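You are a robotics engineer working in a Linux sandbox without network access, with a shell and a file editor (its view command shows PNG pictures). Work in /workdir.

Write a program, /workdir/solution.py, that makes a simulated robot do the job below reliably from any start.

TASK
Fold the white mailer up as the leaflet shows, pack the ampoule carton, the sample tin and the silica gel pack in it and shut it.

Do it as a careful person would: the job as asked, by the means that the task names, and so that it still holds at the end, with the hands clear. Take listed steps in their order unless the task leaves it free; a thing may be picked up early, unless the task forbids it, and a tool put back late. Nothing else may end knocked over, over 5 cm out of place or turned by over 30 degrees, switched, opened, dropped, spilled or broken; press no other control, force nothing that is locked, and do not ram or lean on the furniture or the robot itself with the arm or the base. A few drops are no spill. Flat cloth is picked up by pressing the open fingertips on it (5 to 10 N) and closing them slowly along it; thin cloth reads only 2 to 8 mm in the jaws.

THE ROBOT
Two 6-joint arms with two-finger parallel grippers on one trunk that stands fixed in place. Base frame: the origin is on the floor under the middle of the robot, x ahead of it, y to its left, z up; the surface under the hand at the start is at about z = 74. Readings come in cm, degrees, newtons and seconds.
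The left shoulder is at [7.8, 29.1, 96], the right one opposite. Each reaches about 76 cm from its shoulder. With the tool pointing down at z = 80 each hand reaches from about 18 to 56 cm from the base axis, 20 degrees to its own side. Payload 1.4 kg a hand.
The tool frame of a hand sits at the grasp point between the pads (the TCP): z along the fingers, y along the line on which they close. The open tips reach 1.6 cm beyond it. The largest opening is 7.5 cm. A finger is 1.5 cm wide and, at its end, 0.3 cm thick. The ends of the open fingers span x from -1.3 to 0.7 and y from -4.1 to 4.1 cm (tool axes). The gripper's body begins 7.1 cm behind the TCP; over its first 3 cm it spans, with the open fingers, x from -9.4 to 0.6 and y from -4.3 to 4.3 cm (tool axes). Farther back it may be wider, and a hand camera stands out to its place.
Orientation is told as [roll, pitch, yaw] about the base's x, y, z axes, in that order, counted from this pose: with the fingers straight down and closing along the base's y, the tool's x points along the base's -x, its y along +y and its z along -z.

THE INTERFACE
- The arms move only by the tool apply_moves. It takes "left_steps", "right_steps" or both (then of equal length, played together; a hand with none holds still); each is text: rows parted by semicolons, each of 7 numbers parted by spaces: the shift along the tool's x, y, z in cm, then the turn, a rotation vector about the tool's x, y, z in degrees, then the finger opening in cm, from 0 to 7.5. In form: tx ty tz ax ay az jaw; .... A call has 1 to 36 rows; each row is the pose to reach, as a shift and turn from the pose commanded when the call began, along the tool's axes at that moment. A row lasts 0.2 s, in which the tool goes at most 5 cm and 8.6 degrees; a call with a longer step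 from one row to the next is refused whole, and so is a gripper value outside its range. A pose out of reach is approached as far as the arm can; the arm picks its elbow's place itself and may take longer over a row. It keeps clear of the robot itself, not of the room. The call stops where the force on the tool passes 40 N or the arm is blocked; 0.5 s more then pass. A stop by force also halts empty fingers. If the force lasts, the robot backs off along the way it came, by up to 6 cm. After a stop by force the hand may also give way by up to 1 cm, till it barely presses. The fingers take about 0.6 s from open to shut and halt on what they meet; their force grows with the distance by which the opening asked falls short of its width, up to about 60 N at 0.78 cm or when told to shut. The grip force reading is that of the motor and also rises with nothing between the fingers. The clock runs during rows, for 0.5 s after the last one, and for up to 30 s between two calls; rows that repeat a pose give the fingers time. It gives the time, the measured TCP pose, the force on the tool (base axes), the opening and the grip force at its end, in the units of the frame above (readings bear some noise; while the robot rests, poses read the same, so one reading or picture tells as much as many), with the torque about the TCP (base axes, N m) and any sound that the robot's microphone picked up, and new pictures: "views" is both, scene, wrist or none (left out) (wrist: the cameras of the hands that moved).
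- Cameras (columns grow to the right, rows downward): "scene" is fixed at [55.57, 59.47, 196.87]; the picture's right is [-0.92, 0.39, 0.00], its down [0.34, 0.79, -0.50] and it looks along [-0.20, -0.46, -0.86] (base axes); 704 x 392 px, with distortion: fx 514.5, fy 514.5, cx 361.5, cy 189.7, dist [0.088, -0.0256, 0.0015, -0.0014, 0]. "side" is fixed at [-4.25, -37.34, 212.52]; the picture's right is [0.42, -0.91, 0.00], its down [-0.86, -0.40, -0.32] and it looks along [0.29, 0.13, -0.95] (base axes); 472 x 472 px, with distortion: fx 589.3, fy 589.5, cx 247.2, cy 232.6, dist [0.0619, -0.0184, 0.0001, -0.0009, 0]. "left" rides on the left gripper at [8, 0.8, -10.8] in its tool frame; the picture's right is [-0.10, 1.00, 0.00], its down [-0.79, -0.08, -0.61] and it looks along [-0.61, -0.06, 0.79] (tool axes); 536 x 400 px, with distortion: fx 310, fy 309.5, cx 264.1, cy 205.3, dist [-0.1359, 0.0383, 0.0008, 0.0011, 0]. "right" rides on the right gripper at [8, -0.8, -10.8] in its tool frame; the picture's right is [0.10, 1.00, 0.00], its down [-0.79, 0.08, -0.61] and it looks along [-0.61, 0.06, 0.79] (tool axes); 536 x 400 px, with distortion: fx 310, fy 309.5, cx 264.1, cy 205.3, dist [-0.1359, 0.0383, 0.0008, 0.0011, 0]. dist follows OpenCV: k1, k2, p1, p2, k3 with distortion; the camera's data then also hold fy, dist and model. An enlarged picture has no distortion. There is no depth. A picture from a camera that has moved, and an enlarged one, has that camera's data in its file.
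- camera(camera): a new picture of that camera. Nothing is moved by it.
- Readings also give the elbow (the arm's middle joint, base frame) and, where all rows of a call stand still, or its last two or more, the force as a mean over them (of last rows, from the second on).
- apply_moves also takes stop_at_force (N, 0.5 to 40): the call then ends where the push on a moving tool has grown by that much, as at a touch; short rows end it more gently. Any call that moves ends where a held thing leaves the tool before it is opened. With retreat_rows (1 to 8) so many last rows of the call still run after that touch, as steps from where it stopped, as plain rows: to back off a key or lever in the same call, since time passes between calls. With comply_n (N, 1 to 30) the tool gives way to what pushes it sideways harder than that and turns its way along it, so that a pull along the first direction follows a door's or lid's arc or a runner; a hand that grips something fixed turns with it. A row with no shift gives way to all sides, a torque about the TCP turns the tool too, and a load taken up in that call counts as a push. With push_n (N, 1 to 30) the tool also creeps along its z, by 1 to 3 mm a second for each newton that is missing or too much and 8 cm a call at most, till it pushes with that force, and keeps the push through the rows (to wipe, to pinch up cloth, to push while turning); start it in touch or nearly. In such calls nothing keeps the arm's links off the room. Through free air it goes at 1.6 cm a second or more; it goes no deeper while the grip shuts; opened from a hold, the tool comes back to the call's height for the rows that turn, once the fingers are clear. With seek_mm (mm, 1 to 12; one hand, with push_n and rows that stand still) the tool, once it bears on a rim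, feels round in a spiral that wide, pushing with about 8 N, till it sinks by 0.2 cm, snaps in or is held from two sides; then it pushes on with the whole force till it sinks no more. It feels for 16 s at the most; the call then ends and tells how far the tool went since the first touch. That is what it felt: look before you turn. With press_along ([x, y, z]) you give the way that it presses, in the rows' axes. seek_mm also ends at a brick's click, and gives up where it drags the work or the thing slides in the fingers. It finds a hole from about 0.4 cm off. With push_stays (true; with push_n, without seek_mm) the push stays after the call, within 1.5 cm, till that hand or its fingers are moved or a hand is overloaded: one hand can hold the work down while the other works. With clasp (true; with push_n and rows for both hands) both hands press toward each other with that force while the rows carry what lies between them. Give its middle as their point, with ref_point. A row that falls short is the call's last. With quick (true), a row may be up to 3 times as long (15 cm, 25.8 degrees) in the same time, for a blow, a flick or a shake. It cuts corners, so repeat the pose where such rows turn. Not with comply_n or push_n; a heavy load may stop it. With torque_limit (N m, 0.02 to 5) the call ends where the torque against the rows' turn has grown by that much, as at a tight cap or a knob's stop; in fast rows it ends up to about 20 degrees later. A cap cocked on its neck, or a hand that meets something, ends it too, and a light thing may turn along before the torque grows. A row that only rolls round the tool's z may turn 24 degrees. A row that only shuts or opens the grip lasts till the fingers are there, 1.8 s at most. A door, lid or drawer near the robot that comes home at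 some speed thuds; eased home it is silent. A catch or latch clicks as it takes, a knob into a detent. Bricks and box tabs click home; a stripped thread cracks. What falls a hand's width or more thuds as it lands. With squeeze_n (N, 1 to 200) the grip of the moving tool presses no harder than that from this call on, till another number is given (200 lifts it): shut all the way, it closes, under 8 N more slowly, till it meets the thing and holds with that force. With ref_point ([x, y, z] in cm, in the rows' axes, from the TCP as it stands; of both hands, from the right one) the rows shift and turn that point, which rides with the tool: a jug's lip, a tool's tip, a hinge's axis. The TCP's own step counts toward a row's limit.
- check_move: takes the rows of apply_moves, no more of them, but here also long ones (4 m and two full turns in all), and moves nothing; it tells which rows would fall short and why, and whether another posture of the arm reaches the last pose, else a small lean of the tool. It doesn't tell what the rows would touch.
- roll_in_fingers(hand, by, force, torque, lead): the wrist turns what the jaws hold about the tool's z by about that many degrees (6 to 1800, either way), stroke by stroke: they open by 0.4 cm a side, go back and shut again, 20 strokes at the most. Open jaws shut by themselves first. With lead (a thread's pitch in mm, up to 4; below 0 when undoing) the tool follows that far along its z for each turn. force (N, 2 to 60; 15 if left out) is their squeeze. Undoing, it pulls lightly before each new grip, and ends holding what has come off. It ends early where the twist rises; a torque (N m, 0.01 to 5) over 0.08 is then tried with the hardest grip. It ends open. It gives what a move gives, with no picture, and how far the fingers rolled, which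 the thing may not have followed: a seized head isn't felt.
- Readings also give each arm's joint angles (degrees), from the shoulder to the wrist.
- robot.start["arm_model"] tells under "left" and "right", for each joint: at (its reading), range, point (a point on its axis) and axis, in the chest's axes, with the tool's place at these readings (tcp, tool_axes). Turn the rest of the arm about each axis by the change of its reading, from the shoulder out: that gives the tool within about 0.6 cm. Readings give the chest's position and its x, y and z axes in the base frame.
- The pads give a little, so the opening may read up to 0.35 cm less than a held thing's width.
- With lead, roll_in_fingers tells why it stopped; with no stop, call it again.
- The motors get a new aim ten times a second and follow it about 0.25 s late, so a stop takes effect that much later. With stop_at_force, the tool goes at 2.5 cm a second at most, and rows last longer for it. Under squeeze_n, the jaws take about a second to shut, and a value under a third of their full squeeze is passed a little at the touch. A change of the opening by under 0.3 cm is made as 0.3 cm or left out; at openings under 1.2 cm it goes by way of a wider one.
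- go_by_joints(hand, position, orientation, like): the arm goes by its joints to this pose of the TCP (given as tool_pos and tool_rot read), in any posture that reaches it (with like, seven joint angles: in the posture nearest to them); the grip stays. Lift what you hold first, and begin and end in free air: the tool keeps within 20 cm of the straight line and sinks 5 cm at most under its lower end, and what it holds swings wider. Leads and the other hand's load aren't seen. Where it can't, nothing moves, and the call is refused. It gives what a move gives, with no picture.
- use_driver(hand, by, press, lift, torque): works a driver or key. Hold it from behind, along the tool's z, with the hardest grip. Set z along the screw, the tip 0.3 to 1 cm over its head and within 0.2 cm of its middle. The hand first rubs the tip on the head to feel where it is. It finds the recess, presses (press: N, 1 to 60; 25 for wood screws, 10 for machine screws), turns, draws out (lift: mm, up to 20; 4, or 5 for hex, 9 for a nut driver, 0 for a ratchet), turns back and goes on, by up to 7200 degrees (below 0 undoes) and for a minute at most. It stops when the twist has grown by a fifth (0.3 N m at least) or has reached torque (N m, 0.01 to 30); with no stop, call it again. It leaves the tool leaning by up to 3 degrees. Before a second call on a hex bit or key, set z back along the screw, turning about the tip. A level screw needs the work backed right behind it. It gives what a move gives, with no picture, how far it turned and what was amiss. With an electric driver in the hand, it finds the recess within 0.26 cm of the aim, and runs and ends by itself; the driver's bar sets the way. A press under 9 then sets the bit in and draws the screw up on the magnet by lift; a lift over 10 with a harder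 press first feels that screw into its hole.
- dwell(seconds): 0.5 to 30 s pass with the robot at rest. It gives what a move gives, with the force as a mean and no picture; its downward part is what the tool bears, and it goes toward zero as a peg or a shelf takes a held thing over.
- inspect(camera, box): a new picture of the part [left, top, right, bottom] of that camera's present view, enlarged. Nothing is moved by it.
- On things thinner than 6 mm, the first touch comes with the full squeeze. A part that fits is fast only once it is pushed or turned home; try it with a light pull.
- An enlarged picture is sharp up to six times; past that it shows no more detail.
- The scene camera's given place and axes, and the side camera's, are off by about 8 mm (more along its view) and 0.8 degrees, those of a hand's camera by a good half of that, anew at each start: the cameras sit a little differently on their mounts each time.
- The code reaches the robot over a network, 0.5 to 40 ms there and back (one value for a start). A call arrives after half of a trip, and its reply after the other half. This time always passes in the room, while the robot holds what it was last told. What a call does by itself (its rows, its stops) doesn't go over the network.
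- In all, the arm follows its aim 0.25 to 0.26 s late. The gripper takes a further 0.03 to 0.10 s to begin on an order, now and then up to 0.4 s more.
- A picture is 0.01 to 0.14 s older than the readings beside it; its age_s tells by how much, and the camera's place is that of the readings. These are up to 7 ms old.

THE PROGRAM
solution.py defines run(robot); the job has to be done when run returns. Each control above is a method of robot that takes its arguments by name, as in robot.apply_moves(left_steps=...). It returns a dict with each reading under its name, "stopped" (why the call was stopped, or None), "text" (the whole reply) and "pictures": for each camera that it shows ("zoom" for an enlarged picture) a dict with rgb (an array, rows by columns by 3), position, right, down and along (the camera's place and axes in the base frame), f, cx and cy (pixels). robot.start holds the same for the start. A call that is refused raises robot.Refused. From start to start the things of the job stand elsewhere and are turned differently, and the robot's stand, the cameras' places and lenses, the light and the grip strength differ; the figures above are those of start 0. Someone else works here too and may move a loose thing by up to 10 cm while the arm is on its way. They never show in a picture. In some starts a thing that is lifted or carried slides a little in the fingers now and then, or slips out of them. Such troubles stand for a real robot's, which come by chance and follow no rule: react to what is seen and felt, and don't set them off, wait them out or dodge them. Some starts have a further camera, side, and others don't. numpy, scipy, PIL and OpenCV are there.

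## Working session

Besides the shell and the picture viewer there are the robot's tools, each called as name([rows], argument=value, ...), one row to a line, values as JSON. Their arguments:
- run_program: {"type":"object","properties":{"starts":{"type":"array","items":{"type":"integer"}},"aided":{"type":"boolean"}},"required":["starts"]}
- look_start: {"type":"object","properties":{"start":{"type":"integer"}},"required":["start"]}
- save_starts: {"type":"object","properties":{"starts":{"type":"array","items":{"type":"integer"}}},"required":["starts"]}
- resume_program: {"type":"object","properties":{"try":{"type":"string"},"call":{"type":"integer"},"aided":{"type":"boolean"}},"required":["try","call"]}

Start 0 reads:
time: 0.0
left_tool_pos: [29.7, 15.18, 100.92]
left_tool_rot: [-0.5, 0.0, -0.3]
left_contact_force: [0.2, 0.2, 0.5]
left_torque: [-0.01, 0.0, -0.01]
left_width: 7.5
left_finger_force: 0.1
left_joint angles: [27.6, 10.2, 0.0, 86.9, 82.8, 89.6, 27.3]
left_elbow: [11.91, 26.89, 122.01]
right_tool_pos: [26.55, -6.38, 100.79]
right_tool_rot: [0.4, -0.1, 0.2]
right_contact_force: [0.2, -0.3, -0.3]
right_torque: [-0.01, 0.03, 0.02]
right_width: 7.5
right_finger_force: 0.1
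right_joint angles: [43.3, 15.9, 0.0, 80.0, 83.8, 89.7, 43.1]
right_elbow: [12.71, -23.7, 121.4]
chest position: [0.0, -0.01, 95.98]
chest axes: [[1.0, -0.0002, 0.0], [0.0002, 1.0, 0.0], [0.0, 0.0, 1.0]]
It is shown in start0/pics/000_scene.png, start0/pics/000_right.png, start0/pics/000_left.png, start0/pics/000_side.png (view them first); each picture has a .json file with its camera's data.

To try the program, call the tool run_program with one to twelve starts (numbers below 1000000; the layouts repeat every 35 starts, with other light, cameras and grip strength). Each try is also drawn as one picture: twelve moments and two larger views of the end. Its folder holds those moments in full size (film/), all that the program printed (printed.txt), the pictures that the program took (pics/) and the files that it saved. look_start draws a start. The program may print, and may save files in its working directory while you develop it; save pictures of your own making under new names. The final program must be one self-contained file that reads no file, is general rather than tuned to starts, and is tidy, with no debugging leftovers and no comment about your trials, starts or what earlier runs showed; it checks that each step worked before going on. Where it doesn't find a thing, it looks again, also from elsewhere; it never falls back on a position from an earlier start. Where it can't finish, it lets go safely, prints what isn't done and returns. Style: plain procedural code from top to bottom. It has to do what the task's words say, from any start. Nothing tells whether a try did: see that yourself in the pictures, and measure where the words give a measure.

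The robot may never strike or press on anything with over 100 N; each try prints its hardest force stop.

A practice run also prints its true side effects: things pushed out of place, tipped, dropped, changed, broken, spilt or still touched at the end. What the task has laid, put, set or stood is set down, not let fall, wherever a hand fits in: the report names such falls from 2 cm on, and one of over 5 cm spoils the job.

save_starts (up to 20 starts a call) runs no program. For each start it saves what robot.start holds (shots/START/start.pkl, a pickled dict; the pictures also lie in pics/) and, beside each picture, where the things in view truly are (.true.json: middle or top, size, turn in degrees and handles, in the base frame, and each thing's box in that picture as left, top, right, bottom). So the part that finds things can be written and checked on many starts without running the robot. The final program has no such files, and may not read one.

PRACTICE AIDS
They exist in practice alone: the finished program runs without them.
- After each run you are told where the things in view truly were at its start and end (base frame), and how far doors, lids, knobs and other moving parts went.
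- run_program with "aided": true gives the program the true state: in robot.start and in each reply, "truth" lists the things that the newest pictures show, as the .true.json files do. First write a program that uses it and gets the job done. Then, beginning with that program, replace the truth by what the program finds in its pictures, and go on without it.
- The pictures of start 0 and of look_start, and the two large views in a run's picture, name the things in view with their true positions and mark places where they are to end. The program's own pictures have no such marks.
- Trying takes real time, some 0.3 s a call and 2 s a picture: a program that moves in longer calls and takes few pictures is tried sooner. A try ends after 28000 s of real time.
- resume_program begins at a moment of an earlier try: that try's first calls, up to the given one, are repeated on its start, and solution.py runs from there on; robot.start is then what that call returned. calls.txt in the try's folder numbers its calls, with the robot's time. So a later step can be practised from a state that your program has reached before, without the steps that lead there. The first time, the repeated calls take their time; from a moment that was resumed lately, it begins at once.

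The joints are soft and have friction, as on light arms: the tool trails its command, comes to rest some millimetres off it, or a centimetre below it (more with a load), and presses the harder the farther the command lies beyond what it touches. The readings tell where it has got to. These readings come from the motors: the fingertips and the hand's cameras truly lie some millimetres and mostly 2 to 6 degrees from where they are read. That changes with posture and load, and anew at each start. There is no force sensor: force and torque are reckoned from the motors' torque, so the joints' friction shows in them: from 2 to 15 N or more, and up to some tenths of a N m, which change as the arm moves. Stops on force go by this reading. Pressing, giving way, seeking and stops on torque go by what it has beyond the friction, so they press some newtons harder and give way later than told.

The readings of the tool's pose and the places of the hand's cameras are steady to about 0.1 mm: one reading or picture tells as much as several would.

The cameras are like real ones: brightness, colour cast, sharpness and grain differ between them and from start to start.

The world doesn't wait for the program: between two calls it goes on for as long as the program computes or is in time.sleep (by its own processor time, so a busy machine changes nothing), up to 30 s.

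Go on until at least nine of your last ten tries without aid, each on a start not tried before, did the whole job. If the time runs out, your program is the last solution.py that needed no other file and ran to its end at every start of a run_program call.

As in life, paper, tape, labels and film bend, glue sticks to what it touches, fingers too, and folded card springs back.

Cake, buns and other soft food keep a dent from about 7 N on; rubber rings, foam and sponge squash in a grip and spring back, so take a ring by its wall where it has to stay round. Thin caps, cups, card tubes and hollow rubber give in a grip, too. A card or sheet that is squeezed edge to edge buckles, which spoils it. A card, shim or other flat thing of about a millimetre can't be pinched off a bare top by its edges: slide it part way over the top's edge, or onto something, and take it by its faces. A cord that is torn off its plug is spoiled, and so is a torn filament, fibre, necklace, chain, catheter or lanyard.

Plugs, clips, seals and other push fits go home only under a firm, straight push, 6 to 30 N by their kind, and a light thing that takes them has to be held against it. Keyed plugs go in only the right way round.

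```bash
cd /workdir; ls -laR . | head -60; cat start0/pics/*.json; nproc; free -g
```

```text
.:
total 16
drwxr-xr-x  4 agent agent 4096 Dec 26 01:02 .
drwxr-xr-x 22 root  root  4096 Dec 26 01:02 ..
drwxr-xr-x  2 agent agent 4096 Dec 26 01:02 pics
drwxr-xr-x  3 agent agent 4096 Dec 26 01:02 start0

./pics:
total 8
drwxr-xr-x 2 agent agent 4096 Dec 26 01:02 .
drwxr-xr-x 4 agent agent 4096 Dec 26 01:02 ..

./start0:
total 12
drwxr-xr-x 3 agent agent 4096 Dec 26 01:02 .
drwxr-xr-x 4 agent agent 4096 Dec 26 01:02 ..
drwxr-xr-x 2 agent agent 4096 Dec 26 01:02 pics

./start0/pics:
total 1364
drwxr-xr-x 2 agent agent   4096 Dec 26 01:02 .
drwxr-xr-x 3 agent agent   4096 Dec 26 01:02 ..
-rw-r--r-- 1 agent agent    274 Jan  1  1970 000_left.json
-rw-r--r-- 1 agent agent 331603 Jan  1  1970 000_left.png
-rw-r--r-- 1 agent agent    274 Jan  1  1970 000_right.json
-rw-r--r-- 1 agent agent 327340 Jan  1  1970 000_right.png
-rw-r--r-- 1 agent agent    274 Jan  1  1970 000_scene.json
-rw-r--r-- 1 agent agent 355624 Jan  1  1970 000_scene.png
-rw-r--r-- 1 agent agent    276 Jan  1  1970 000_side.json
-rw-r--r-- 1 agent agent 355075 Jan  1  1970 000_side.png
{"position": [21.68, 16.15, 111.7], "right": [0.1015, 0.9948, -0.009], "down": [0.7863, -0.0747, 0.6133], "along": [0.6094, -0.0693, -0.7897], "f": 310.0, "cx": 264.1, "cy": 205.3, "fy": 309.5, "dist": [-0.1359, 0.0383, 0.0008, 0.0011, 0], "model": "radial", "age_s": 0.033}{"position": [18.49, -7.19, 111.62], "right": [-0.1022, 0.9948, 0.0058], "down": [0.7854, 0.0771, 0.6141], "along": [0.6105, 0.0673, -0.7892], "f": 310.0, "cx": 264.1, "cy": 205.3, "fy": 309.5, "dist": [-0.1359, 0.0383, 0.0008, 0.0011, 0], "model": "radial", "age_s": 0.017}{"position": [55.57, 59.47, 196.87], "right": [-0.9187, 0.3949, 0.0], "down": [0.3414, 0.7943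, -0.5026], "along": [-0.1984, -0.4618, -0.8645], "f": 514.5, "cx": 361.5, "cy": 189.7, "fy": 514.5, "dist": [0.088, -0.0256, 0.0015, -0.0014, 0], "model": "radial", "age_s": 0.037}{"position": [-4.25, -37.34, 212.52], "right": [0.4192, -0.9079, 0.0], "down": [-0.8605, -0.3974, -0.3187], "along": [0.2893, 0.1336, -0.9479], "f": 589.3, "cx": 247.2, "cy": 232.6, "fy": 589.5, "dist": [0.0619, -0.0184, 0.0001, -0.0009, 0], "model": "radial", "age_s": 0.028}2
               total        used        free      shared  buff/cache   available
Mem:               3           0           3           0           0           3
Swap:              0           0           0
```

View /workdir/start0/pics/000_scene.png

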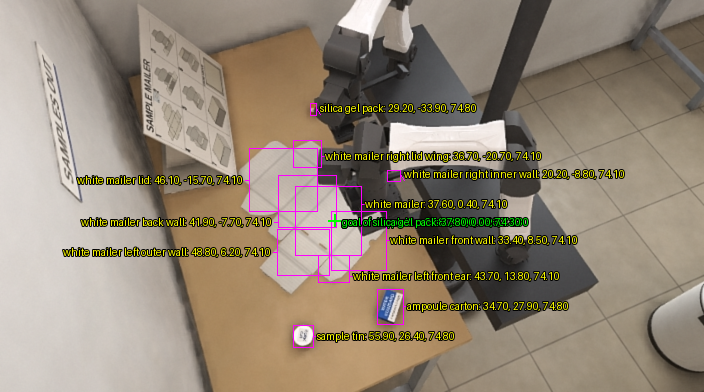

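View /workdir/start0/pics/000_side.png

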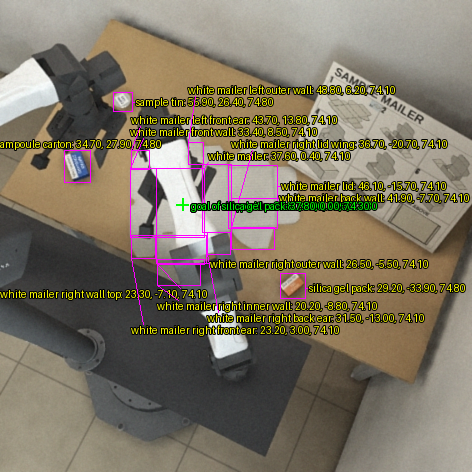

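View /workdir/start0/pics/000_left.png

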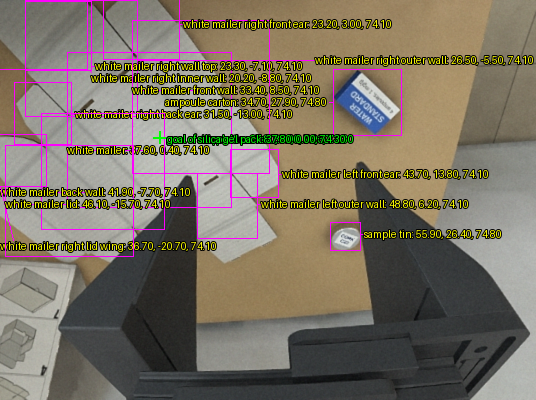

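View /workdir/start0/pics/000_right.png

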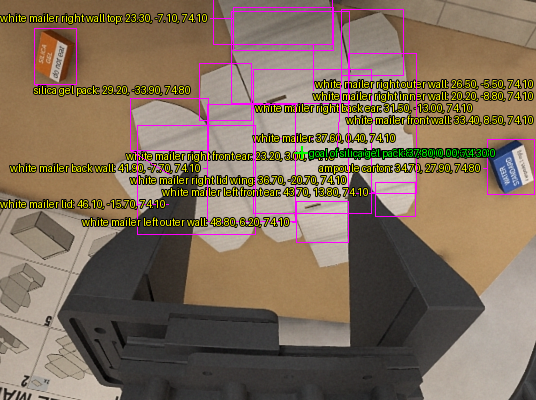

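save_starts(starts=[0,1,2,3,4,5,6,7,8,9,10,11,12,13,14,15,16,17,18,19])

```text
shots/0: start.pkl, pics/000_scene.true.json, pics/000_right.true.json, pics/000_left.true.json, pics/000_side.true.json
shots/1: start.pkl, pics/000_scene.true.json, pics/000_right.true.json, pics/000_left.true.json, pics/000_side.true.json
shots/2: start.pkl, pics/000_scene.true.json, pics/000_right.true.json, pics/000_left.true.json, pics/000_side.true.json
shots/3: start.pkl, pics/000_scene.true.json, pics/000_right.true.json, pics/000_left.true.json, pics/000_side.true.json
shots/4: start.pkl, pics/000_scene.true.json, pics/000_right.true.json, pics/000_left.true.json, pics/000_side.true.json
shots/5: start.pkl, pics/000_scene.true.json, pics/000_right.true.json, pics/000_left.true.json, pics/000_side.true.json
shots/6: start.pkl, pics/000_scene.true.json, pics/000_right.true.json, pics/000_left.true.json, pics/000_side.true.json
shots/7: start.pkl, pics/000_scene.true.json, pics/000_right.true.json, pics/000_left.true.json, pics/000_side.true.json
shots/8: start.pkl, pics/000_scene.true.json, pics/000_right.true.json, pics/000_left.true.json, pics/000_side.true.json
shots/9: start.pkl, pics/000_scene.true.json, pics/000_right.true.json, pics/000_left.true.json, pics/000_side.true.json
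shots/10: start.pkl, pics/000_scene.true.json, pics/000_right.true.json, pics/000_left.true.json, pics/000_side.true.json
shots/11: start.pkl, pics/000_scene.true.json, pics/000_right.true.json, pics/000_left.true.json, pics/000_side.true.json
shots/12: start.pkl, pics/000_scene.true.json, pics/000_right.true.json, pics/000_left.true.json, pics/000_side.true.json
shots/13: start.pkl, pics/000_scene.true.json, pics/000_right.true.json, pics/000_left.true.json, pics/000_side.true.json
shots/14: start.pkl, pics/000_scene.true.json, pics/000_right.true.json, pics/000_left.true.json, pics/000_side.true.json
shots/15: start.pkl, pics/000_scene.true.json, pics/000_right.true.json, pics/000_left.true.json, pics/000_side.true.json
shots/16: start.pkl, pics/000_scene.true.json, pics/000_right.true.json, pics/000_left.true.json, pics/000_side.true.json
shots/17: start.pkl, pics/000_scene.true.json, pics/000_right.true.json, pics/000_left.true.json, pics/000_side.true.json
shots/18: start.pkl, pics/000_scene.true.json, pics/000_right.true.json, pics/000_left.true.json, pics/000_side.true.json
shots/19: start.pkl, pics/000_scene.true.json, pics/000_right.true.json, pics/000_left.true.json, pics/000_side.true.json
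```

save_starts(starts=[20,21,22,23,24,25,26,27,28,29,30,31,32,33,34])

```text
shots/20: start.pkl, pics/000_scene.true.json, pics/000_right.true.json, pics/000_left.true.json, pics/000_side.true.json
shots/21: start.pkl, pics/000_scene.true.json, pics/000_right.true.json, pics/000_left.true.json, pics/000_side.true.json
shots/22: start.pkl, pics/000_scene.true.json, pics/000_right.true.json, pics/000_left.true.json, pics/000_side.true.json
shots/23: start.pkl, pics/000_scene.true.json, pics/000_right.true.json, pics/000_left.true.json, pics/000_side.true.json
shots/24: start.pkl, pics/000_scene.true.json, pics/000_right.true.json, pics/000_left.true.json, pics/000_side.true.json
shots/25: start.pkl, pics/000_scene.true.json, pics/000_right.true.json, pics/000_left.true.json, pics/000_side.true.json
shots/26: start.pkl, pics/000_scene.true.json, pics/000_right.true.json, pics/000_left.true.json, pics/000_side.true.json
shots/27: start.pkl, pics/000_scene.true.json, pics/000_right.true.json, pics/000_left.true.json, pics/000_side.true.json
shots/28: start.pkl, pics/000_scene.true.json, pics/000_right.true.json, pics/000_left.true.json, pics/000_side.true.json
shots/29: start.pkl, pics/000_scene.true.json, pics/000_right.true.json, pics/000_left.true.json, pics/000_side.true.json
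shots/30: start.pkl, pics/000_scene.true.json, pics/000_right.true.json, pics/000_left.true.json, pics/000_side.true.json
shots/31: start.pkl, pics/000_scene.true.json, pics/000_right.true.json, pics/000_left.true.json, pics/000_side.true.json
shots/32: start.pkl, pics/000_scene.true.json, pics/000_right.true.json, pics/000_left.true.json, pics/000_side.true.json
shots/33: start.pkl, pics/000_scene.true.json, pics/000_right.true.json, pics/000_left.true.json, pics/000_side.true.json
shots/34: start.pkl, pics/000_scene.true.json, pics/000_right.true.json, pics/000_left.true.json, pics/000_side.true.json
```

```bash
cd /workdir; cat shots/0/pics/000_scene.true.json; echo; python3 -c "
import pickle
d=pickle.load(open('shots/0/start.pkl','rb'))
for k,v in d.items():
    if k=='pictures':
        for c,p in v.items(): print(c,{a:(b if a!='rgb' else b.shape) for a,b in p.items()})
    else: print(k,':',v)
"; python3 -c "import cv2, scipy, numpy; print(cv2.__version__, scipy.__version__, numpy.__version__)"; pip list 2>/dev/null; which gcc g++
```

```text
{"time_s": 0.0, "things": [{"name": "white mailer", "centre": [37.6, 0.4, 74.1], "size": [18.6, 11.8, 0.3], "yaw": -152.0, "tilt": 0, "foot_top_z": [74.0, 74.3], "box": [295, 186, 361, 255]}, {"name": "ampoule carton", "centre": [34.7, 27.9, 74.8], "size": [7.0, 4.2, 1.7], "yaw": -133.0, "tilt": 0, "foot_top_z": [74.0, 75.7], "box": [377, 289, 403, 324]}, {"name": "white mailer inside", "top": [37.8, 0.0, 74.3], "size": [14.2, 9.1], "yaw": -152.0}, {"name": "sample tin", "centre": [55.9, 26.4, 74.8], "size": [4.6, 4.6, 1.7], "yaw": 60.0, "tilt": 0, "foot_top_z": [74.0, 75.7], "box": [293, 325, 313, 347]}, {"name": "silica gel pack", "centre": [29.2, -33.9, 74.8], "size": [5.0, 3.2, 1.7], "yaw": 155.0, "tilt": 0, "foot_top_z":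 [74.0, 75.7], "box": [310, 103, 316, 115]}, {"name": "white mailer right outer wall", "centre": [26.5, -5.5, 74.1], "moves": "turns", "axis": [-0.46, 0.89, 0.0], "pivot": [29.4, -4.0, 74.1], "now": -0.0, "shut_open": [90.0, 0.0]}, {"name": "white mailer right wall top", "centre": [23.3, -7.1, 74.1], "moves": "turns", "axis": [-0.46, 0.89, 0.0], "pivot": [23.6, -7.0, 74.1], "now": -0.0, "shut_open": [90.0, 0.0]}, {"name": "white mailer right inner wall", "centre": [20.2, -8.8, 74.1], "handles": [[18.0, -9.9, 74.1]], "moves": "turns", "axis": [-0.46, 0.89, 0.0], "pivot": [23.0, -7.3, 74.1], "now": -0.0, "shut_open": [90.0, 0.0], "box": [387, 170, 400, 181]}, {"name": "white mailer right back ear", "centre": [31.5, -13.0, 74.1], "handles": [[29.5, -13.6, 74.1]], "moves": "turns", "axis": [-0.46, 0.89, 0.0], "pivot": [34.0, -12.0, 74.1], "now": 0.0, "shut_open": [90.0, 0.0]}, {"name": "white mailer front wall", "centre": [33.4, 8.5, 74.1], "moves": "turns", "axis": [0.89, 0.46, 0.0], "pivot": [34.9, 5.6, 74.1], "now": 0.0, "shut_open": [90.0, 0.0], "box": [331, 211, 386, 270]}, {"name": "white mailer right front ear", "centre": [23.2, 3.0, 74.1], "handles": [[21.5, 1.7, 74.1]], "moves": "turns", "axis": [-0.46, 0.89, 0.0], "pivot": [25.4, 4.4, 74.1], "now": -0.0, "shut_open": [90.0, 0.0]}, {"name": "white mailer left front ear", "centre": [43.7, 13.8, 74.1], "handles": [[45.8, 14.4, 74.1]], "moves": "turns", "axis": [0.46, -0.89, 0.0], "pivot": [41.3, 12.7, 74.1], "now": -0.0, "shut_open": [90.0, 0.0], "box": [318, 255, 349, 282]}, {"name": "white mailer back wall", "centre": [41.9, -7.7, 74.1], "moves": "turns", "axis": [-0.89, -0.46, 0.0], "pivot": [40.4, -4.8, 74.1], "now": -0.0, "shut_open": [90.0, 0.0], "box": [278, 175, 336, 227]}, {"name": "white mailer right lid wing",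 "centre": [36.7, -20.7, 74.1], "handles": [[35.1, -22.8, 74.1]], "moves": "turns", "axis": [-0.46, 0.89, 0.0], "pivot": [38.7, -19.4, 74.1], "now": 0.0, "shut_open": [90.0, 0.0], "box": [293, 140, 321, 167]}, {"name": "white mailer lid", "centre": [46.1, -15.7, 74.1], "moves": "turns", "axis": [-0.89, -0.46, 0.0], "pivot": [43.4, -10.6, 74.1], "now": -0.0, "shut_open": [90.0, 0.0], "box": [249, 148, 317, 211]}, {"name": "white mailer left outer wall", "centre": [48.8, 6.2, 74.1], "moves": "turns", "axis": [0.46, -0.89, 0.0], "pivot": [45.9, 4.7, 74.1], "now": -0.0, "shut_open": [90.0, 0.0], "box": [277, 229, 329, 275]}]}
stopped : None
text : time: 0.0
left_tool_pos: [29.7, 15.18, 100.92]
left_tool_rot: [-0.5, 0.0, -0.3]
left_contact_force: [0.2, 0.2, 0.5]
left_torque: [-0.01, 0.0, -0.01]
left_width: 7.5
left_finger_force: 0.1
left_joint angles: [27.6, 10.2, 0.0, 86.9, 82.8, 89.6, 27.3]
left_elbow: [11.91, 26.89, 122.01]
right_tool_pos: [26.55, -6.38, 100.79]
right_tool_rot: [0.4, -0.1, 0.2]
right_contact_force: [0.2, -0.3, -0.3]
right_torque: [-0.01, 0.03, 0.02]
right_width: 7.5
right_finger_force: 0.1
right_joint angles: [43.3, 15.9, 0.0, 80.0, 83.8, 89.7, 43.1]
right_elbow: [12.71, -23.7, 121.4]
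chest position: [0.0, -0.01, 95.98]
chest axes: [[1.0, -0.0002, 0.0], [0.0002, 1.0, 0.0], [0.0, 0.0, 1.0]]
time : 0.0
left_tool_pos : [29.7, 15.18, 100.92]
left_tool_rot : [-0.5, 0.0, -0.3]
left_contact_force : [0.2, 0.2, 0.5]
left_torque : [-0.01, 0.0, -0.01]
left_width : 7.5
left_finger_force : 0.1
left_joint angles : [27.6, 10.2, 0.0, 86.9, 82.8, 89.6, 27.3]
left_elbow : [11.91, 26.89, 122.01]
right_tool_pos : [26.55, -6.38, 100.79]
right_tool_rot : [0.4, -0.1, 0.2]
right_contact_force : [0.2, -0.3, -0.3]
right_torque : [-0.01, 0.03, 0.02]
right_width : 7.5
right_finger_force : 0.1
right_joint angles : [43.3, 15.9, 0.0, 80.0, 83.8, 89.7, 43.1]
right_elbow : [12.71, -23.7, 121.4]
chest position : [0.0, -0.01, 95.98]
chest axes : [[1.0, -0.0002, 0.0], [0.0002, 1.0, 0.0], [0.0, 0.0, 1.0]]
scene {'position': array([ 55.57,  59.47, 196.87]), 'right': array([-0.9187,  0.3949,  0.    ]), 'down': array([ 0.3414,  0.7943, -0.5026]), 'along': array([-0.1984, -0.4618, -0.8645]), 'f': 514.5, 'cx': 361.5, 'cy': 189.7, 'fy': 514.5, 'dist': array([ 0.088 , -0.0256,  0.0015, -0.0014,  0.    ]), 'model': 'radial', 'age_s': 0.037, 'rgb': (392, 704, 3)}
right {'position': array([ 18.49,  -7.19, 111.62]), 'right': array([-0.1022,  0.9948,  0.0058]), 'down': array([0.7854, 0.0771, 0.6141]), 'along': array([ 0.6105,  0.0673, -0.7892]), 'f': 310.0, 'cx': 264.1, 'cy': 205.3, 'fy': 309.5, 'dist': array([-0.1359,  0.0383,  0.0008,  0.0011,  0.    ]), 'model': 'radial', 'age_s': 0.017, 'rgb': (400, 536, 3)}
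left {'position': array([ 21.68,  16.15, 111.7 ]), 'right': array([ 0.1015,  0.9948, -0.009 ]), 'down': array([ 0.7863, -0.0747,  0.6133]), 'along': array([ 0.6094, -0.0693, -0.7897]), 'f': 310.0, 'cx': 264.1, 'cy': 205.3, 'fy': 309.5, 'dist': array([-0.1359,  0.0383,  0.0008,  0.0011,  0.    ]), 'model': 'radial', 'age_s': 0.033, 'rgb': (400, 536, 3)}
side {'position': array([ -4.25, -37.34, 212.52]), 'right': array([ 0.4192, -0.9079,  0.    ]), 'down': array([-0.8605, -0.3974, -0.3187]), 'along': array([ 0.2893,  0.1336, -0.9479]), 'f': 589.3, 'cx': 247.2, 'cy': 232.6, 'fy': 589.5, 'dist': array([ 0.0619, -0.0184,  0.0001, -0.0009,  0.    ]), 'model': 'radial', 'age_s': 0.028, 'rgb': (472, 472, 3)}
arm_model : {'left': {'at': [27.63, 10.16, 0.0, 86.86, 82.78, 89.59, 27.32], 'range': [[-148.0, 173.0], [-88.0, 118.0], [0.0, 0.0], [2.0, 175.0], [-88.0, 88.0], [2.0, 178.0], [-118.0, 118.0]], 'point': [[6.0, 30.0, -4.09], [7.77, 29.07, 0.0], [7.77, 29.07, 0.0], [11.9, 26.91, 25.99], [34.09, 15.29, 28.95], [37.61, 13.45, 21.56], [34.11, 15.26, 18.02]], 'axis': [[0.0, 0.0, -1.0], [0.4638, 0.886, 0.0], [0.0, 0.0, 0.0], [0.4638, 0.886, 0.0], [0.4638, 0.886, 0.0], [0.886, -0.4638, 0.0036], [0.0002, 0.008, 1.0]], 'slides': [False, False, False, False, False, False, False], 'tcp': [29.71, 15.17, 4.92], 'tool_axes': [[-1.0, 0.0054, 0.0001], [0.0054, 1.0, -0.008], [-0.0002, -0.008, -1.0]]}, 'right': {'at': [43.32, 15.94, 0.0, 79.99, 83.76, 89.74, 43.12], 'range': [[-148.0, 173.0], [-88.0, 118.0], [0.0, 0.0], [2.0, 175.0], [-88.0, 88.0], [2.0, 178.0], [-118.0, 118.0]], 'point': [[6.0, -30.0, -4.09], [7.45, -28.63, 0.0], [7.45, -28.63, 0.0], [12.73, -23.65, 25.39], [30.91, -6.51, 28.83], [33.81, -3.77, 21.45], [30.94, -6.46, 17.9]], 'axis': [[0.0, 0.0, 1.0], [-0.6861, 0.7275, 0.0], [0.0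, 0.0, 0.0], [-0.6861, 0.7275, 0.0], [-0.6861, 0.7275, 0.0], [-0.7275, -0.6861, -0.0055], [0.0009, 0.007, -1.0]], 'slides': [False, False, False, False, False, False, False], 'tcp': [26.55, -6.38, 4.79], 'tool_axes': [[-1.0, -0.0035, -0.0009], [-0.0035, 1.0, 0.007], [0.0009, 0.007, -1.0]]}}
4.12.0 1.16.1 2.3.5which: no gcc in (/usr/local/sbin:/usr/local/bin:/usr/sbin:/usr/bin:/sbin:/bin)
which: no g++ in (/usr/local/sbin:/usr/local/bin:/usr/sbin:/usr/bin:/sbin:/bin)
```

View /workdir/shots/0/pics/000_scene.png

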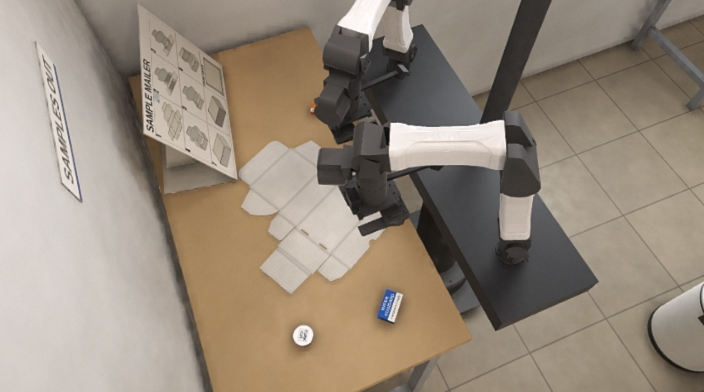

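```bash
cd /workdir; mkdir -p tools tmp; cat > tools/summ.py <<'E'
import json,glob,pickle
import numpy as np
for s in range(35):
    T={}
    for f in glob.glob(f'shots/{s}/pics/*.true.json'):
        for t in json.load(open(f))['things']: T[t['name']]=t
    d=pickle.load(open(f'shots/{s}/start.pkl','rb'))
    m=T['white mailer']
    print(s,list(d['pictures']),m['centre'],m['size'],m['yaw'], [ (k[:6],T[k]['centre'],T[k]['size'],T[k]['yaw']) for k in T if not k.startswith('white')], d['chest position'], d['pictures']['scene']['position'])
    if s<2:
        for k in T: print('   ',T[k])
E
python3 tools/summ.py
python3 - <<'E'
from PIL import Image
ims=[Image.open(f'/workdir/shots/{s}/pics/000_scene.png') for s in range(12)]
W=Image.new('RGB',(704*3,392*4))
for i,m in enumerate(ims): W.paste(m.resize((704,392)),((i%3)*704,(i//3)*392))
W.save('/workdir/tmp/m.png')
E
```

```text
0 ['scene', 'right', 'left', 'side'] [37.6, 0.4, 74.1] [18.6, 11.8, 0.3] -152.0 [('ampoul', [34.7, 27.9, 74.8], [7.0, 4.2, 1.7], -133.0), ('sample', [55.9, 26.4, 74.8], [4.6, 4.6, 1.7], 60.0), ('silica', [29.2, -33.9, 74.8], [5.0, 3.2, 1.7], 155.0)] [0.0, -0.01, 95.98] [ 55.57  59.47 196.87]
    {'name': 'white mailer', 'centre': [37.6, 0.4, 74.1], 'size': [18.6, 11.8, 0.3], 'yaw': -152.0, 'tilt': 0, 'foot_top_z': [74.0, 74.3], 'box': [67, 52, 231, 207]}
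    {'name': 'ampoule carton', 'centre': [34.7, 27.9, 74.8], 'size': [7.0, 4.2, 1.7], 'yaw': -133.0, 'tilt': 0, 'foot_top_z': [74.0, 75.7], 'box': [333, 69, 401, 135]}
    {'name': 'white mailer inside', 'top': [37.8, 0.0, 74.3], 'size': [14.2, 9.1], 'yaw': -152.0}
    {'name': 'sample tin', 'centre': [55.9, 26.4, 74.8], 'size': [4.6, 4.6, 1.7], 'yaw': 60.0, 'tilt': 0, 'foot_top_z': [74.0, 75.7], 'box': [330, 222, 360, 250]}
    {'name': 'silica gel pack', 'centre': [29.2, -33.9, 74.8], 'size': [5.0, 3.2, 1.7], 'yaw': 155.0, 'tilt': 0, 'foot_top_z': [74.0, 75.7]}
    {'name': 'white mailer right outer wall', 'centre': [26.5, -5.5, 74.1], 'moves': 'turns', 'axis': [-0.46, 0.89, 0.0], 'pivot': [29.4, -4.0, 74.1], 'now': -0.0, 'shut_open': [90.0, 0.0], 'box': [25, 0, 137, 116]}
    {'name': 'white mailer right wall top', 'centre': [23.3, -7.1, 74.1], 'moves': 'turns', 'axis': [-0.46, 0.89, 0.0], 'pivot': [23.6, -7.0, 74.1], 'now': -0.0, 'shut_open': [90.0, 0.0], 'box': [25, 1, 91, 70]}
    {'name': 'white mailer right inner wall', 'centre': [20.2, -8.8, 74.1], 'handles': [[18.0, -9.9, 74.1]], 'moves': 'turns', 'axis': [-0.46, 0.89, 0.0], 'pivot': [23.0, -7.3, 74.1], 'now': -0.0, 'shut_open': [90.0, 0.0], 'box': [-17, -6, 87, 69]}
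    {'name': 'white mailer right back ear', 'centre': [31.5, -13.0, 74.1], 'handles': [[29.5, -13.6, 74.1]], 'moves': 'turns', 'axis': [-0.46, 0.89, 0.0], 'pivot': [34.0, -12.0, 74.1], 'now': 0.0, 'shut_open': [90.0, 0.0], 'box': [14, 82, 71, 144]}
    {'name': 'white mailer front wall', 'centre': [33.4, 8.5, 74.1], 'moves': 'turns', 'axis': [0.89, 0.46, 0.0], 'pivot': [34.9, 5.6, 74.1], 'now': 0.0, 'shut_open': [90.0, 0.0], 'box': [132, 20, 269, 173]}
    {'name': 'white mailer right front ear', 'centre': [23.2, 3.0, 74.1], 'handles': [[21.5, 1.7, 74.1]], 'moves': 'turns', 'axis': [-0.46, 0.89, 0.0], 'pivot': [25.4, 4.4, 74.1], 'now': -0.0, 'shut_open': [90.0, 0.0], 'box': [103, -11, 179, 59]}
    {'name': 'white mailer left front ear', 'centre': [43.7, 13.8, 74.1], 'handles': [[45.8, 14.4, 74.1]], 'moves': 'turns', 'axis': [0.46, -0.89, 0.0], 'pivot': [41.3, 12.7, 74.1], 'now': -0.0, 'shut_open': [90.0, 0.0], 'box': [230, 149, 278, 197]}
    {'name': 'white mailer back wall', 'centre': [41.9, -7.7, 74.1], 'moves': 'turns', 'axis': [-0.89, -0.46, 0.0], 'pivot': [40.4, -4.8, 74.1], 'now': -0.0, 'shut_open': [90.0, 0.0], 'box': [41, 113, 164, 229]}
    {'name': 'white mailer right lid wing', 'centre': [36.7, -20.7, 74.1], 'handles': [[35.1, -22.8, 74.1]], 'moves': 'turns', 'axis': [-0.46, 0.89, 0.0], 'pivot': [38.7, -19.4, 74.1], 'now': 0.0, 'shut_open': [90.0, 0.0], 'box': [-20, 134, 46, 186]}
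    {'name': 'white mailer lid', 'centre': [46.1, -15.7, 74.1], 'moves': 'turns', 'axis': [-0.89, -0.46, 0.0], 'pivot': [43.4, -10.6, 74.1], 'now': -0.0, 'shut_open': [90.0, 0.0], 'box': [5, 145, 133, 256]}
    {'name': 'white mailer left outer wall', 'centre': [48.8, 6.2, 74.1], 'moves': 'turns', 'axis': [0.46, -0.89, 0.0], 'pivot': [45.9, 4.7, 74.1], 'now': -0.0, 'shut_open': [90.0, 0.0], 'box': [197, 173, 257, 238]}
1 ['scene', 'right', 'left', 'side'] [36.1, -10.2, 74.1] [18.6, 11.8, 0.3] -78.0 [('ampoul', [46.9, 23.2, 74.8], [7.0, 4.2, 1.7], -1.0), ('sample', [59.8, 26.1, 74.8], [4.6, 4.6, 1.7], -101.0), ('silica', [54.1, -26.4, 74.8], [5.0, 3.2, 1.7], -64.0)] [0.0, -0.02, 95.98] [ 71.38 103.97 224.54]
    {'name': 'white mailer', 'centre': [36.1, -10.2, 74.1], 'size': [18.6, 11.8, 0.3], 'yaw': -78.0, 'tilt': 0, 'foot_top_z': [74.0, 74.3]}
    {'name': 'ampoule carton', 'centre': [46.9, 23.2, 74.8], 'size': [7.0, 4.2, 1.7], 'yaw': -1.0, 'tilt': 0, 'foot_top_z': [74.0, 75.7], 'box': [106, 209, 144, 253]}
    {'name': 'white mailer inside', 'top': [36.5, -10.1, 74.3], 'size': [14.2, 9.1], 'yaw': -78.0}
    {'name': 'sample tin', 'centre': [59.8, 26.1, 74.8], 'size': [4.6, 4.6, 1.7], 'yaw': -101.0, 'tilt': 0, 'foot_top_z': [74.0, 75.7]}
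    {'name': 'silica gel pack', 'centre': [54.1, -26.4, 74.8], 'size': [5.0, 3.2, 1.7], 'yaw': -64.0, 'tilt': 0, 'foot_top_z': [74.0, 75.7]}
    {'name': 'white mailer right outer wall', 'centre': [38.7, -22.5, 74.1], 'moves': 'turns', 'axis': [-0.98, -0.21, 0.0], 'pivot': [38.0, -19.3, 74.1], 'now': -0.0, 'shut_open': [90.0, 0.0]}
    {'name': 'white mailer right front ear', 'centre': [29.7, -23.5, 74.1], 'handles': [[30.5, -25.4, 74.1]], 'moves': 'turns', 'axis': [-0.98, -0.21, 0.0], 'pivot': [29.0, -20.9, 74.1], 'now': -0.0, 'shut_open': [90.0, 0.0]}
    {'name': 'white mailer right wall top', 'centre': [39.5, -26.0, 74.1], 'moves': 'turns', 'axis': [-0.98, -0.21, 0.0], 'pivot': [39.4, -25.7, 74.1], 'now': 0.0, 'shut_open': [90.0, 0.0]}
    {'name': 'white mailer front wall', 'centre': [27.1, -12.1, 74.1], 'moves': 'turns', 'axis': [-0.21, 0.98, 0.0], 'pivot': [30.3, -11.4, 74.1], 'now': 0.0, 'shut_open': [90.0, 0.0]}
    {'name': 'white mailer right inner wall', 'centre': [40.2, -29.5, 74.1], 'handles': [[40.8, -31.8, 74.1]], 'moves': 'turns', 'axis': [-0.98, -0.21, 0.0], 'pivot': [39.6, -26.3, 74.1], 'now': 0.0, 'shut_open': [90.0, 0.0]}
    {'name': 'white mailer right back ear', 'centre': [47.3, -19.6, 74.1], 'handles': [[47.4, -21.7, 74.1]], 'moves': 'turns', 'axis': [-0.98, -0.21, 0.0], 'pivot': [47.0, -17.0, 74.1], 'now': 0.0, 'shut_open': [90.0, 0.0]}
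    {'name': 'white mailer back wall', 'centre': [45.0, -8.2, 74.1], 'moves': 'turns', 'axis': [0.21, -0.98, 0.0], 'pivot': [41.8, -8.9, 74.1], 'now': -0.0, 'shut_open': [90.0, 0.0], 'box': [-21, 205, 6, 238]}
    {'name': 'white mailer left front ear', 'centre': [24.8, -0.7, 74.1], 'handles': [[24.7, 1.4, 74.1]], 'moves': 'turns', 'axis': [0.98, 0.21, 0.0], 'pivot': [25.1, -3.4, 74.1], 'now': -0.0, 'shut_open': [90.0, 0.0]}
    {'name': 'white mailer right lid wing', 'centre': [56.1, -16.7, 74.1], 'handles': [[57.8, -18.8, 74.1]], 'moves': 'turns', 'axis': [-0.98, -0.21, 0.0], 'pivot': [55.4, -14.4, 74.1], 'now': 0.0, 'shut_open': [90.0, 0.0]}
    {'name': 'white mailer left outer wall', 'centre': [33.4, 2.1, 74.1], 'moves': 'turns', 'axis': [0.98, 0.21, 0.0], 'pivot': [34.1, -1.1, 74.1], 'now': -0.0, 'shut_open': [90.0, 0.0], 'box': [-21, 157, 9, 199]}
    {'name': 'white mailer lid', 'centre': [53.8, -6.3, 74.1], 'moves': 'turns', 'axis': [0.21, -0.98, 0.0], 'pivot': [48.2, -7.6, 74.1], 'now': -0.0, 'shut_open': [90.0, 0.0], 'box': [-21, 231, 48, 293]}
2 ['scene', 'right', 'left', 'side'] [41.6, -16.5, 74.1] [18.6, 11.8, 0.3] -97.0 [('ampoul', [41.0, 29.3, 74.8], [7.0, 4.2, 1.7], 174.0), ('sample', [33.6, 12.2, 74.8], [4.6, 4.6, 1.7], 120.0), ('silica', [49.9, -41.7, 74.8], [5.0, 3.2, 1.7], 112.0)] [-0.0, 0.01, 96.01] [ 61.33  56.38 155.19]
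3 ['scene', 'right', 'left', 'side'] [40.8, 3.2, 74.1] [18.6, 11.8, 0.3] -106.0 [('ampoul', [58.6, 25.2, 74.8], [7.0, 4.2, 1.7], 49.0), ('sample', [36.6, 25.4, 74.8], [4.6, 4.6, 1.7], -91.0), ('silica', [53.1, -31.8, 74.8], [5.0, 3.2, 1.7], -75.0)] [0.01, -0.01, 96.0] [  2.49  -0.26 147.96]
4 ['scene', 'right', 'left', 'side'] [31.0, 14.0, 74.1] [18.6, 11.8, 0.3] -98.0 [('ampoul', [34.2, 42.7, 74.8], [7.0, 4.2, 1.7], -104.0), ('sample', [55.2, 39.4, 74.8], [4.6, 4.6, 1.7], 9.0), ('silica', [44.2, -21.0, 74.8], [5.0, 3.2, 1.7], 21.0)] [-0.0, -0.01, 96.0] [ 56.38 106.4  165.78]
5 ['scene', 'right', 'left', 'side'] [35.9, -1.4, 74.1] [18.6, 11.8, 0.3] -77.0 [('ampoul', [27.2, 26.9, 74.8], [7.0, 4.2, 1.7], 8.0), ('sample', [35.2, 38.1, 74.8], [4.6, 4.6, 1.7], -43.0), ('silica', [27.6, -31.3, 74.8], [5.0, 3.2, 1.7], 17.0)] [0.0, -0.01, 96.0] [  9.3   68.89 142.59]
6 ['scene', 'right', 'left', 'side'] [33.2, 6.2, 74.1] [18.6, 11.8, 0.3] -159.0 [('ampoul', [25.1, 27.0, 74.8], [7.0, 4.2, 1.7], -23.0), ('sample', [52.0, 25.6, 74.8], [4.6, 4.6, 1.7], -148.0), ('silica', [26.7, -29.8, 74.8], [5.0, 3.2, 1.7], -104.0)] [0.0, -0.01, 95.99] [-32.5  118.74 183.56]
7 ['scene', 'right', 'left', 'side'] [30.2, 10.3, 74.1] [18.6, 11.8, 0.3] -104.0 [('ampoul', [54.9, 26.9, 74.8], [7.0, 4.2, 1.7], 107.0), ('sample', [40.1, 41.5, 74.8], [4.6, 4.6, 1.7], 130.0), ('silica', [33.8, -24.9, 74.8], [5.0, 3.2, 1.7], 64.0)] [0.01, -0.01, 96.03] [  3.23   0.73 148.76]
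8 ['scene', 'right', 'left', 'side'] [42.6, -8.8, 74.1] [18.6, 11.8, 0.3] -71.0 [('ampoul', [59.3, 24.4, 74.8], [7.0, 4.2, 1.7], 74.0), ('sample', [45.1, 20.1, 74.8], [4.6, 4.6, 1.7], -27.0), ('silica', [44.2, -42.7, 74.8], [5.0, 3.2, 1.7], 162.0)] [-0.02, 0.01, 96.01] [ 3.0900e+00 -1.0000e-02  1.4856e+02]
9 ['scene', 'right', 'left', 'side'] [36.5, 11.2, 74.1] [18.6, 11.8, 0.3] -101.0 [('ampoul', [66.8, 21.1, 74.8], [7.0, 4.2, 1.7], -53.0), ('sample', [44.6, 40.7, 74.8], [4.6, 4.6, 1.7], -179.0), ('silica', [34.1, -19.3, 74.8], [5.0, 3.2, 1.7], 119.0)] [-0.01, -0.01, 95.99] [  2.89   0.78 148.4 ]
10 ['scene', 'right', 'left', 'side'] [46.7, -12.4, 74.1] [18.6, 11.8, 0.3] 138.0 [('ampoul', [44.2, 25.3, 74.8], [7.0, 4.2, 1.7], -15.0), ('sample', [53.2, 15.8, 74.8], [4.6, 4.6, 1.7], -66.0), ('silica', [50.9, -43.1, 74.8], [5.0, 3.2, 1.7], 45.0)] [0.0, -0.01, 95.99] [ 59.76  62.7  144.68]
11 ['scene', 'right', 'left', 'side'] [40.5, 8.2, 74.1] [18.6, 11.8, 0.3] -119.0 [('ampoul', [25.6, 27.2, 74.8], [7.0, 4.2, 1.7], 30.0), ('sample', [42.7, 32.8, 74.8], [4.6, 4.6, 1.7], 59.0), ('silica', [31.4, -31.3, 74.8], [5.0, 3.2, 1.7], -13.0)] [-0.01, -0.0, 95.99] [  1.4   -0.91 147.12]
12 ['scene', 'right', 'left', 'side'] [28.0, -6.7, 74.1] [18.6, 11.8, 0.3] -107.0 [('ampoul', [41.6, 30.7, 74.8], [7.0, 4.2, 1.7], -13.0), ('sample', [53.1, 16.3, 74.8], [4.6, 4.6, 1.7], -75.0), ('silica', [28.1, -46.6, 74.8], [5.0, 3.2, 1.7], 58.0)] [-0.01, -0.01, 96.0] [ -5.66 115.4  198.34]
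13 ['scene', 'right', 'left', 'side'] [55.9, -1.7, 74.1] [18.6, 11.8, 0.3] 132.0 [('ampoul', [34.7, 20.3, 74.8], [7.0, 4.2, 1.7], 37.0), ('sample', [48.8, 30.4, 74.8], [4.6, 4.6, 1.7], -175.0), ('silica', [41.3, -37.9, 74.8], [5.0, 3.2, 1.7], -25.0)] [0.0, 0.01, 96.0] [ 49.05  65.77 141.75]
14 ['scene', 'right', 'left', 'side'] [39.9, 5.2, 74.1] [18.6, 11.8, 0.3] -103.0 [('ampoul', [31.9, 33.5, 74.8], [7.0, 4.2, 1.7], -79.0), ('sample', [47.5, 35.1, 74.8], [4.6, 4.6, 1.7], 150.0), ('silica', [46.1, -19.6, 74.8], [5.0, 3.2, 1.7], 163.0)] [0.01, -0.0, 96.01] [  2.07   2.17 147.89]
15 ['scene', 'right', 'left', 'side'] [39.4, -7.2, 74.1] [18.6, 11.8, 0.3] -108.0 [('ampoul', [36.9, 23.5, 74.8], [7.0, 4.2, 1.7], -46.0), ('sample', [48.9, 21.9, 74.8], [4.6, 4.6, 1.7], 163.0), ('silica', [41.5, -35.3, 74.8], [5.0, 3.2, 1.7], 13.0)] [-0.0, 0.02, 96.0] [ 57.71  54.48 176.4 ]
16 ['scene', 'right', 'left', 'side'] [30.8, 1.6, 74.1] [18.6, 11.8, 0.3] -105.0 [('ampoul', [38.5, 41.9, 74.8], [7.0, 4.2, 1.7], -137.0), ('sample', [28.8, 34.2, 74.8], [4.6, 4.6, 1.7], 52.0), ('silica', [27.1, -41.6, 74.8], [5.0, 3.2, 1.7], -128.0)] [-0.0, 0.01, 96.01] [ 1.8400e+00 -2.0000e-02  1.4739e+02]
17 ['scene', 'right', 'left', 'side'] [35.9, 9.6, 74.1] [18.6, 11.8, 0.3] -84.0 [('ampoul', [22.9, 36.8, 74.8], [7.0, 4.2, 1.7], -123.0), ('sample', [34.4, 42.9, 74.8], [4.6, 4.6, 1.7], -160.0), ('silica', [31.1, -20.4, 74.8], [5.0, 3.2, 1.7], 106.0)] [0.01, -0.0, 96.01] [-12.2  127.99 196.67]
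18 ['scene', 'right', 'left', 'side'] [44.6, 10.8, 74.1] [18.6, 11.8, 0.3] -44.0 [('ampoul', [34.4, 35.0, 74.8], [7.0, 4.2, 1.7], 19.0), ('sample', [24.2, 39.6, 74.8], [4.6, 4.6, 1.7], -129.0), ('silica', [38.6, -30.9, 74.8], [5.0, 3.2, 1.7], 120.0)] [-0.02, -0.02, 95.99] [1.9200e+00 1.1000e-01 1.4746e+02]
19 ['scene', 'right', 'left', 'side'] [40.1, 6.0, 74.1] [18.6, 11.8, 0.3] -89.0 [('ampoul', [29.4, 35.9, 74.8], [7.0, 4.2, 1.7], 7.0), ('sample', [58.5, 27.0, 74.8], [4.6, 4.6, 1.7], -166.0), ('silica', [37.7, -22.4, 74.8], [5.0, 3.2, 1.7], 93.0)] [-0.0, 0.01, 96.01] [ 63.93  69.33 145.99]
20 ['scene', 'right', 'left', 'side'] [36.0, -1.7, 74.1] [18.6, 11.8, 0.3] 149.0 [('ampoul', [27.8, 20.6, 74.8], [7.0, 4.2, 1.7], 22.0), ('sample', [45.9, 20.2, 74.8], [4.6, 4.6, 1.7], -93.0), ('silica', [35.0, -31.9, 74.8], [5.0, 3.2, 1.7], 157.0)] [0.02, -0.0, 96.0] [-26.11  42.82 139.64]
21 ['scene', 'right', 'left', 'side'] [46.1, 1.4, 74.1] [18.6, 11.8, 0.3] 28.0 [('ampoul', [38.2, 35.8, 74.8], [7.0, 4.2, 1.7], -10.0), ('sample', [63.6, 22.6, 74.8], [4.6, 4.6, 1.7], 141.0), ('silica', [41.7, -36.0, 74.8], [5.0, 3.2, 1.7], -7.0)] [0.01, 0.0, 95.99] [ 75.29  38.97 171.65]
22 ['scene', 'right', 'left', 'side'] [41.7, -3.8, 74.1] [18.6, 11.8, 0.3] -9.0 [('ampoul', [28.4, 24.5, 74.8], [7.0, 4.2, 1.7], -159.0), ('sample', [62.3, 19.4, 74.8], [4.6, 4.6, 1.7], 90.0), ('silica', [47.0, -31.9, 74.8], [5.0, 3.2, 1.7], 42.0)] [-0.01, -0.01, 96.0] [ 2.4600e+00 -2.0000e-02  1.4793e+02]
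23 ['scene', 'right', 'left', 'side'] [32.7, 8.3, 74.1] [18.6, 11.8, 0.3] -109.0 [('ampoul', [23.2, 37.1, 74.8], [7.0, 4.2, 1.7], 159.0), ('sample', [49.4, 26.6, 74.8], [4.6, 4.6, 1.7], -179.0), ('silica', [28.9, -28.5, 74.8], [5.0, 3.2, 1.7], -111.0)] [-0.0, -0.01, 96.0] [-22.9   96.01 163.86]
24 ['scene', 'right', 'left', 'side'] [41.4, 3.8, 74.1] [18.6, 11.8, 0.3] -105.0 [('ampoul', [27.5, 23.3, 74.8], [7.0, 4.2, 1.7], 64.0), ('sample', [39.7, 32.9, 74.8], [4.6, 4.6, 1.7], 85.0), ('silica', [31.6, -25.7, 74.8], [5.0, 3.2, 1.7], -51.0)] [-0.01, 0.0, 96.0] [ 62.51 110.63 209.04]
25 ['scene', 'right', 'left', 'side'] [46.9, -21.2, 74.1] [18.6, 11.8, 0.3] 24.0 [('ampoul', [39.9, 20.7, 74.8], [7.0, 4.2, 1.7], -72.0), ('sample', [61.3, 12.8, 74.8], [4.6, 4.6, 1.7], -176.0), ('silica', [45.4, -44.6, 74.8], [5.0, 3.2, 1.7], -121.0)] [0.01, 0.02, 95.99] [ 64.26  30.72 168.36]
26 ['scene', 'right', 'left', 'side'] [46.9, 3.5, 74.1] [18.6, 11.8, 0.3] 129.0 [('ampoul', [41.1, 31.4, 74.8], [7.0, 4.2, 1.7], 99.0), ('sample', [26.4, 19.1, 74.8], [4.6, 4.6, 1.7], -116.0), ('silica', [36.7, -42.8, 74.8], [5.0, 3.2, 1.7], 26.0)] [0.0, 0.01, 96.0] [ 47.26  67.5  143.14]
27 ['scene', 'right', 'left', 'side'] [33.8, 6.8, 74.1] [18.6, 11.8, 0.3] -85.0 [('ampoul', [51.8, 35.3, 74.8], [7.0, 4.2, 1.7], 169.0), ('sample', [43.4, 26.5, 74.8], [4.6, 4.6, 1.7], -92.0), ('silica', [32.3, -23.1, 74.8], [5.0, 3.2, 1.7], -67.0)] [0.02, 0.02, 95.98] [ 68.    95.7  169.78]
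28 ['scene', 'right', 'left', 'side'] [31.4, 2.5, 74.1] [18.6, 11.8, 0.3] -76.0 [('ampoul', [46.4, 31.9, 74.8], [7.0, 4.2, 1.7], 29.0), ('sample', [26.0, 43.7, 74.8], [4.6, 4.6, 1.7], 58.0), ('silica', [29.6, -37.2, 74.8], [5.0, 3.2, 1.7], -76.0)] [0.01, -0.01, 95.99] [  6.36  80.39 138.39]
29 ['scene', 'right', 'left', 'side'] [38.7, -4.4, 74.1] [18.6, 11.8, 0.3] -44.0 [('ampoul', [35.1, 46.0, 74.8], [7.0, 4.2, 1.7], -86.0), ('sample', [29.4, 21.6, 74.8], [4.6, 4.6, 1.7], -115.0), ('silica', [39.0, -30.4, 74.8], [5.0, 3.2, 1.7], -142.0)] [-0.0, -0.01, 96.0] [  1.95   0.29 147.49]
30 ['scene', 'right', 'left', 'side'] [37.3, 1.3, 74.1] [18.6, 11.8, 0.3] -44.0 [('ampoul', [36.6, 30.4, 74.8], [7.0, 4.2, 1.7], 97.0), ('sample', [49.7, 31.8, 74.8], [4.6, 4.6, 1.7], -8.0), ('silica', [27.9, -23.0, 74.8], [5.0, 3.2, 1.7], 62.0)] [-0.0, 0.0, 96.0] [ 19.11  64.5  151.17]
31 ['scene', 'right', 'left', 'side'] [44.2, 3.8, 74.1] [18.6, 11.8, 0.3] -101.0 [('ampoul', [26.9, 33.2, 74.8], [7.0, 4.2, 1.7], -34.0), ('sample', [49.0, 33.1, 74.8], [4.6, 4.6, 1.7], 151.0), ('silica', [26.3, -10.4, 74.8], [5.0, 3.2, 1.7], -43.0)] [-0.01, 0.0, 95.99] [  1.84   1.45 147.53]
32 ['scene', 'right', 'left', 'side'] [46.0, 14.5, 74.1] [18.6, 11.8, 0.3] -62.0 [('ampoul', [37.4, 48.8, 74.8], [7.0, 4.2, 1.7], -89.0), ('sample', [53.5, 40.1, 74.8], [4.6, 4.6, 1.7], 93.0), ('silica', [43.2, -20.6, 74.8], [5.0, 3.2, 1.7], 103.0)] [-0.01, 0.01, 96.02] [ 41.2   91.08 142.49]
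33 ['scene', 'right', 'left', 'side'] [42.4, -9.6, 74.1] [18.6, 11.8, 0.3] -77.0 [('ampoul', [39.5, 29.0, 74.8], [7.0, 4.2, 1.7], 124.0), ('sample', [34.0, 19.9, 74.8], [4.6, 4.6, 1.7], -68.0), ('silica', [50.1, -42.6, 74.8], [5.0, 3.2, 1.7], 103.0)] [0.0, -0.01, 95.99] [  2.27  -1.2  147.85]
34 ['scene', 'right', 'left', 'side'] [30.7, -6.6, 74.1] [18.6, 11.8, 0.3] -102.0 [('ampoul', [58.4, 9.2, 74.8], [7.0, 4.2, 1.7], 164.0), ('sample', [50.8, 27.5, 74.8], [4.6, 4.6, 1.7], -59.0), ('silica', [34.2, -35.2, 74.8], [5.0, 3.2, 1.7], 8.0)] [0.0, 0.01, 96.01] [ 66.05  47.23 156.59]
```

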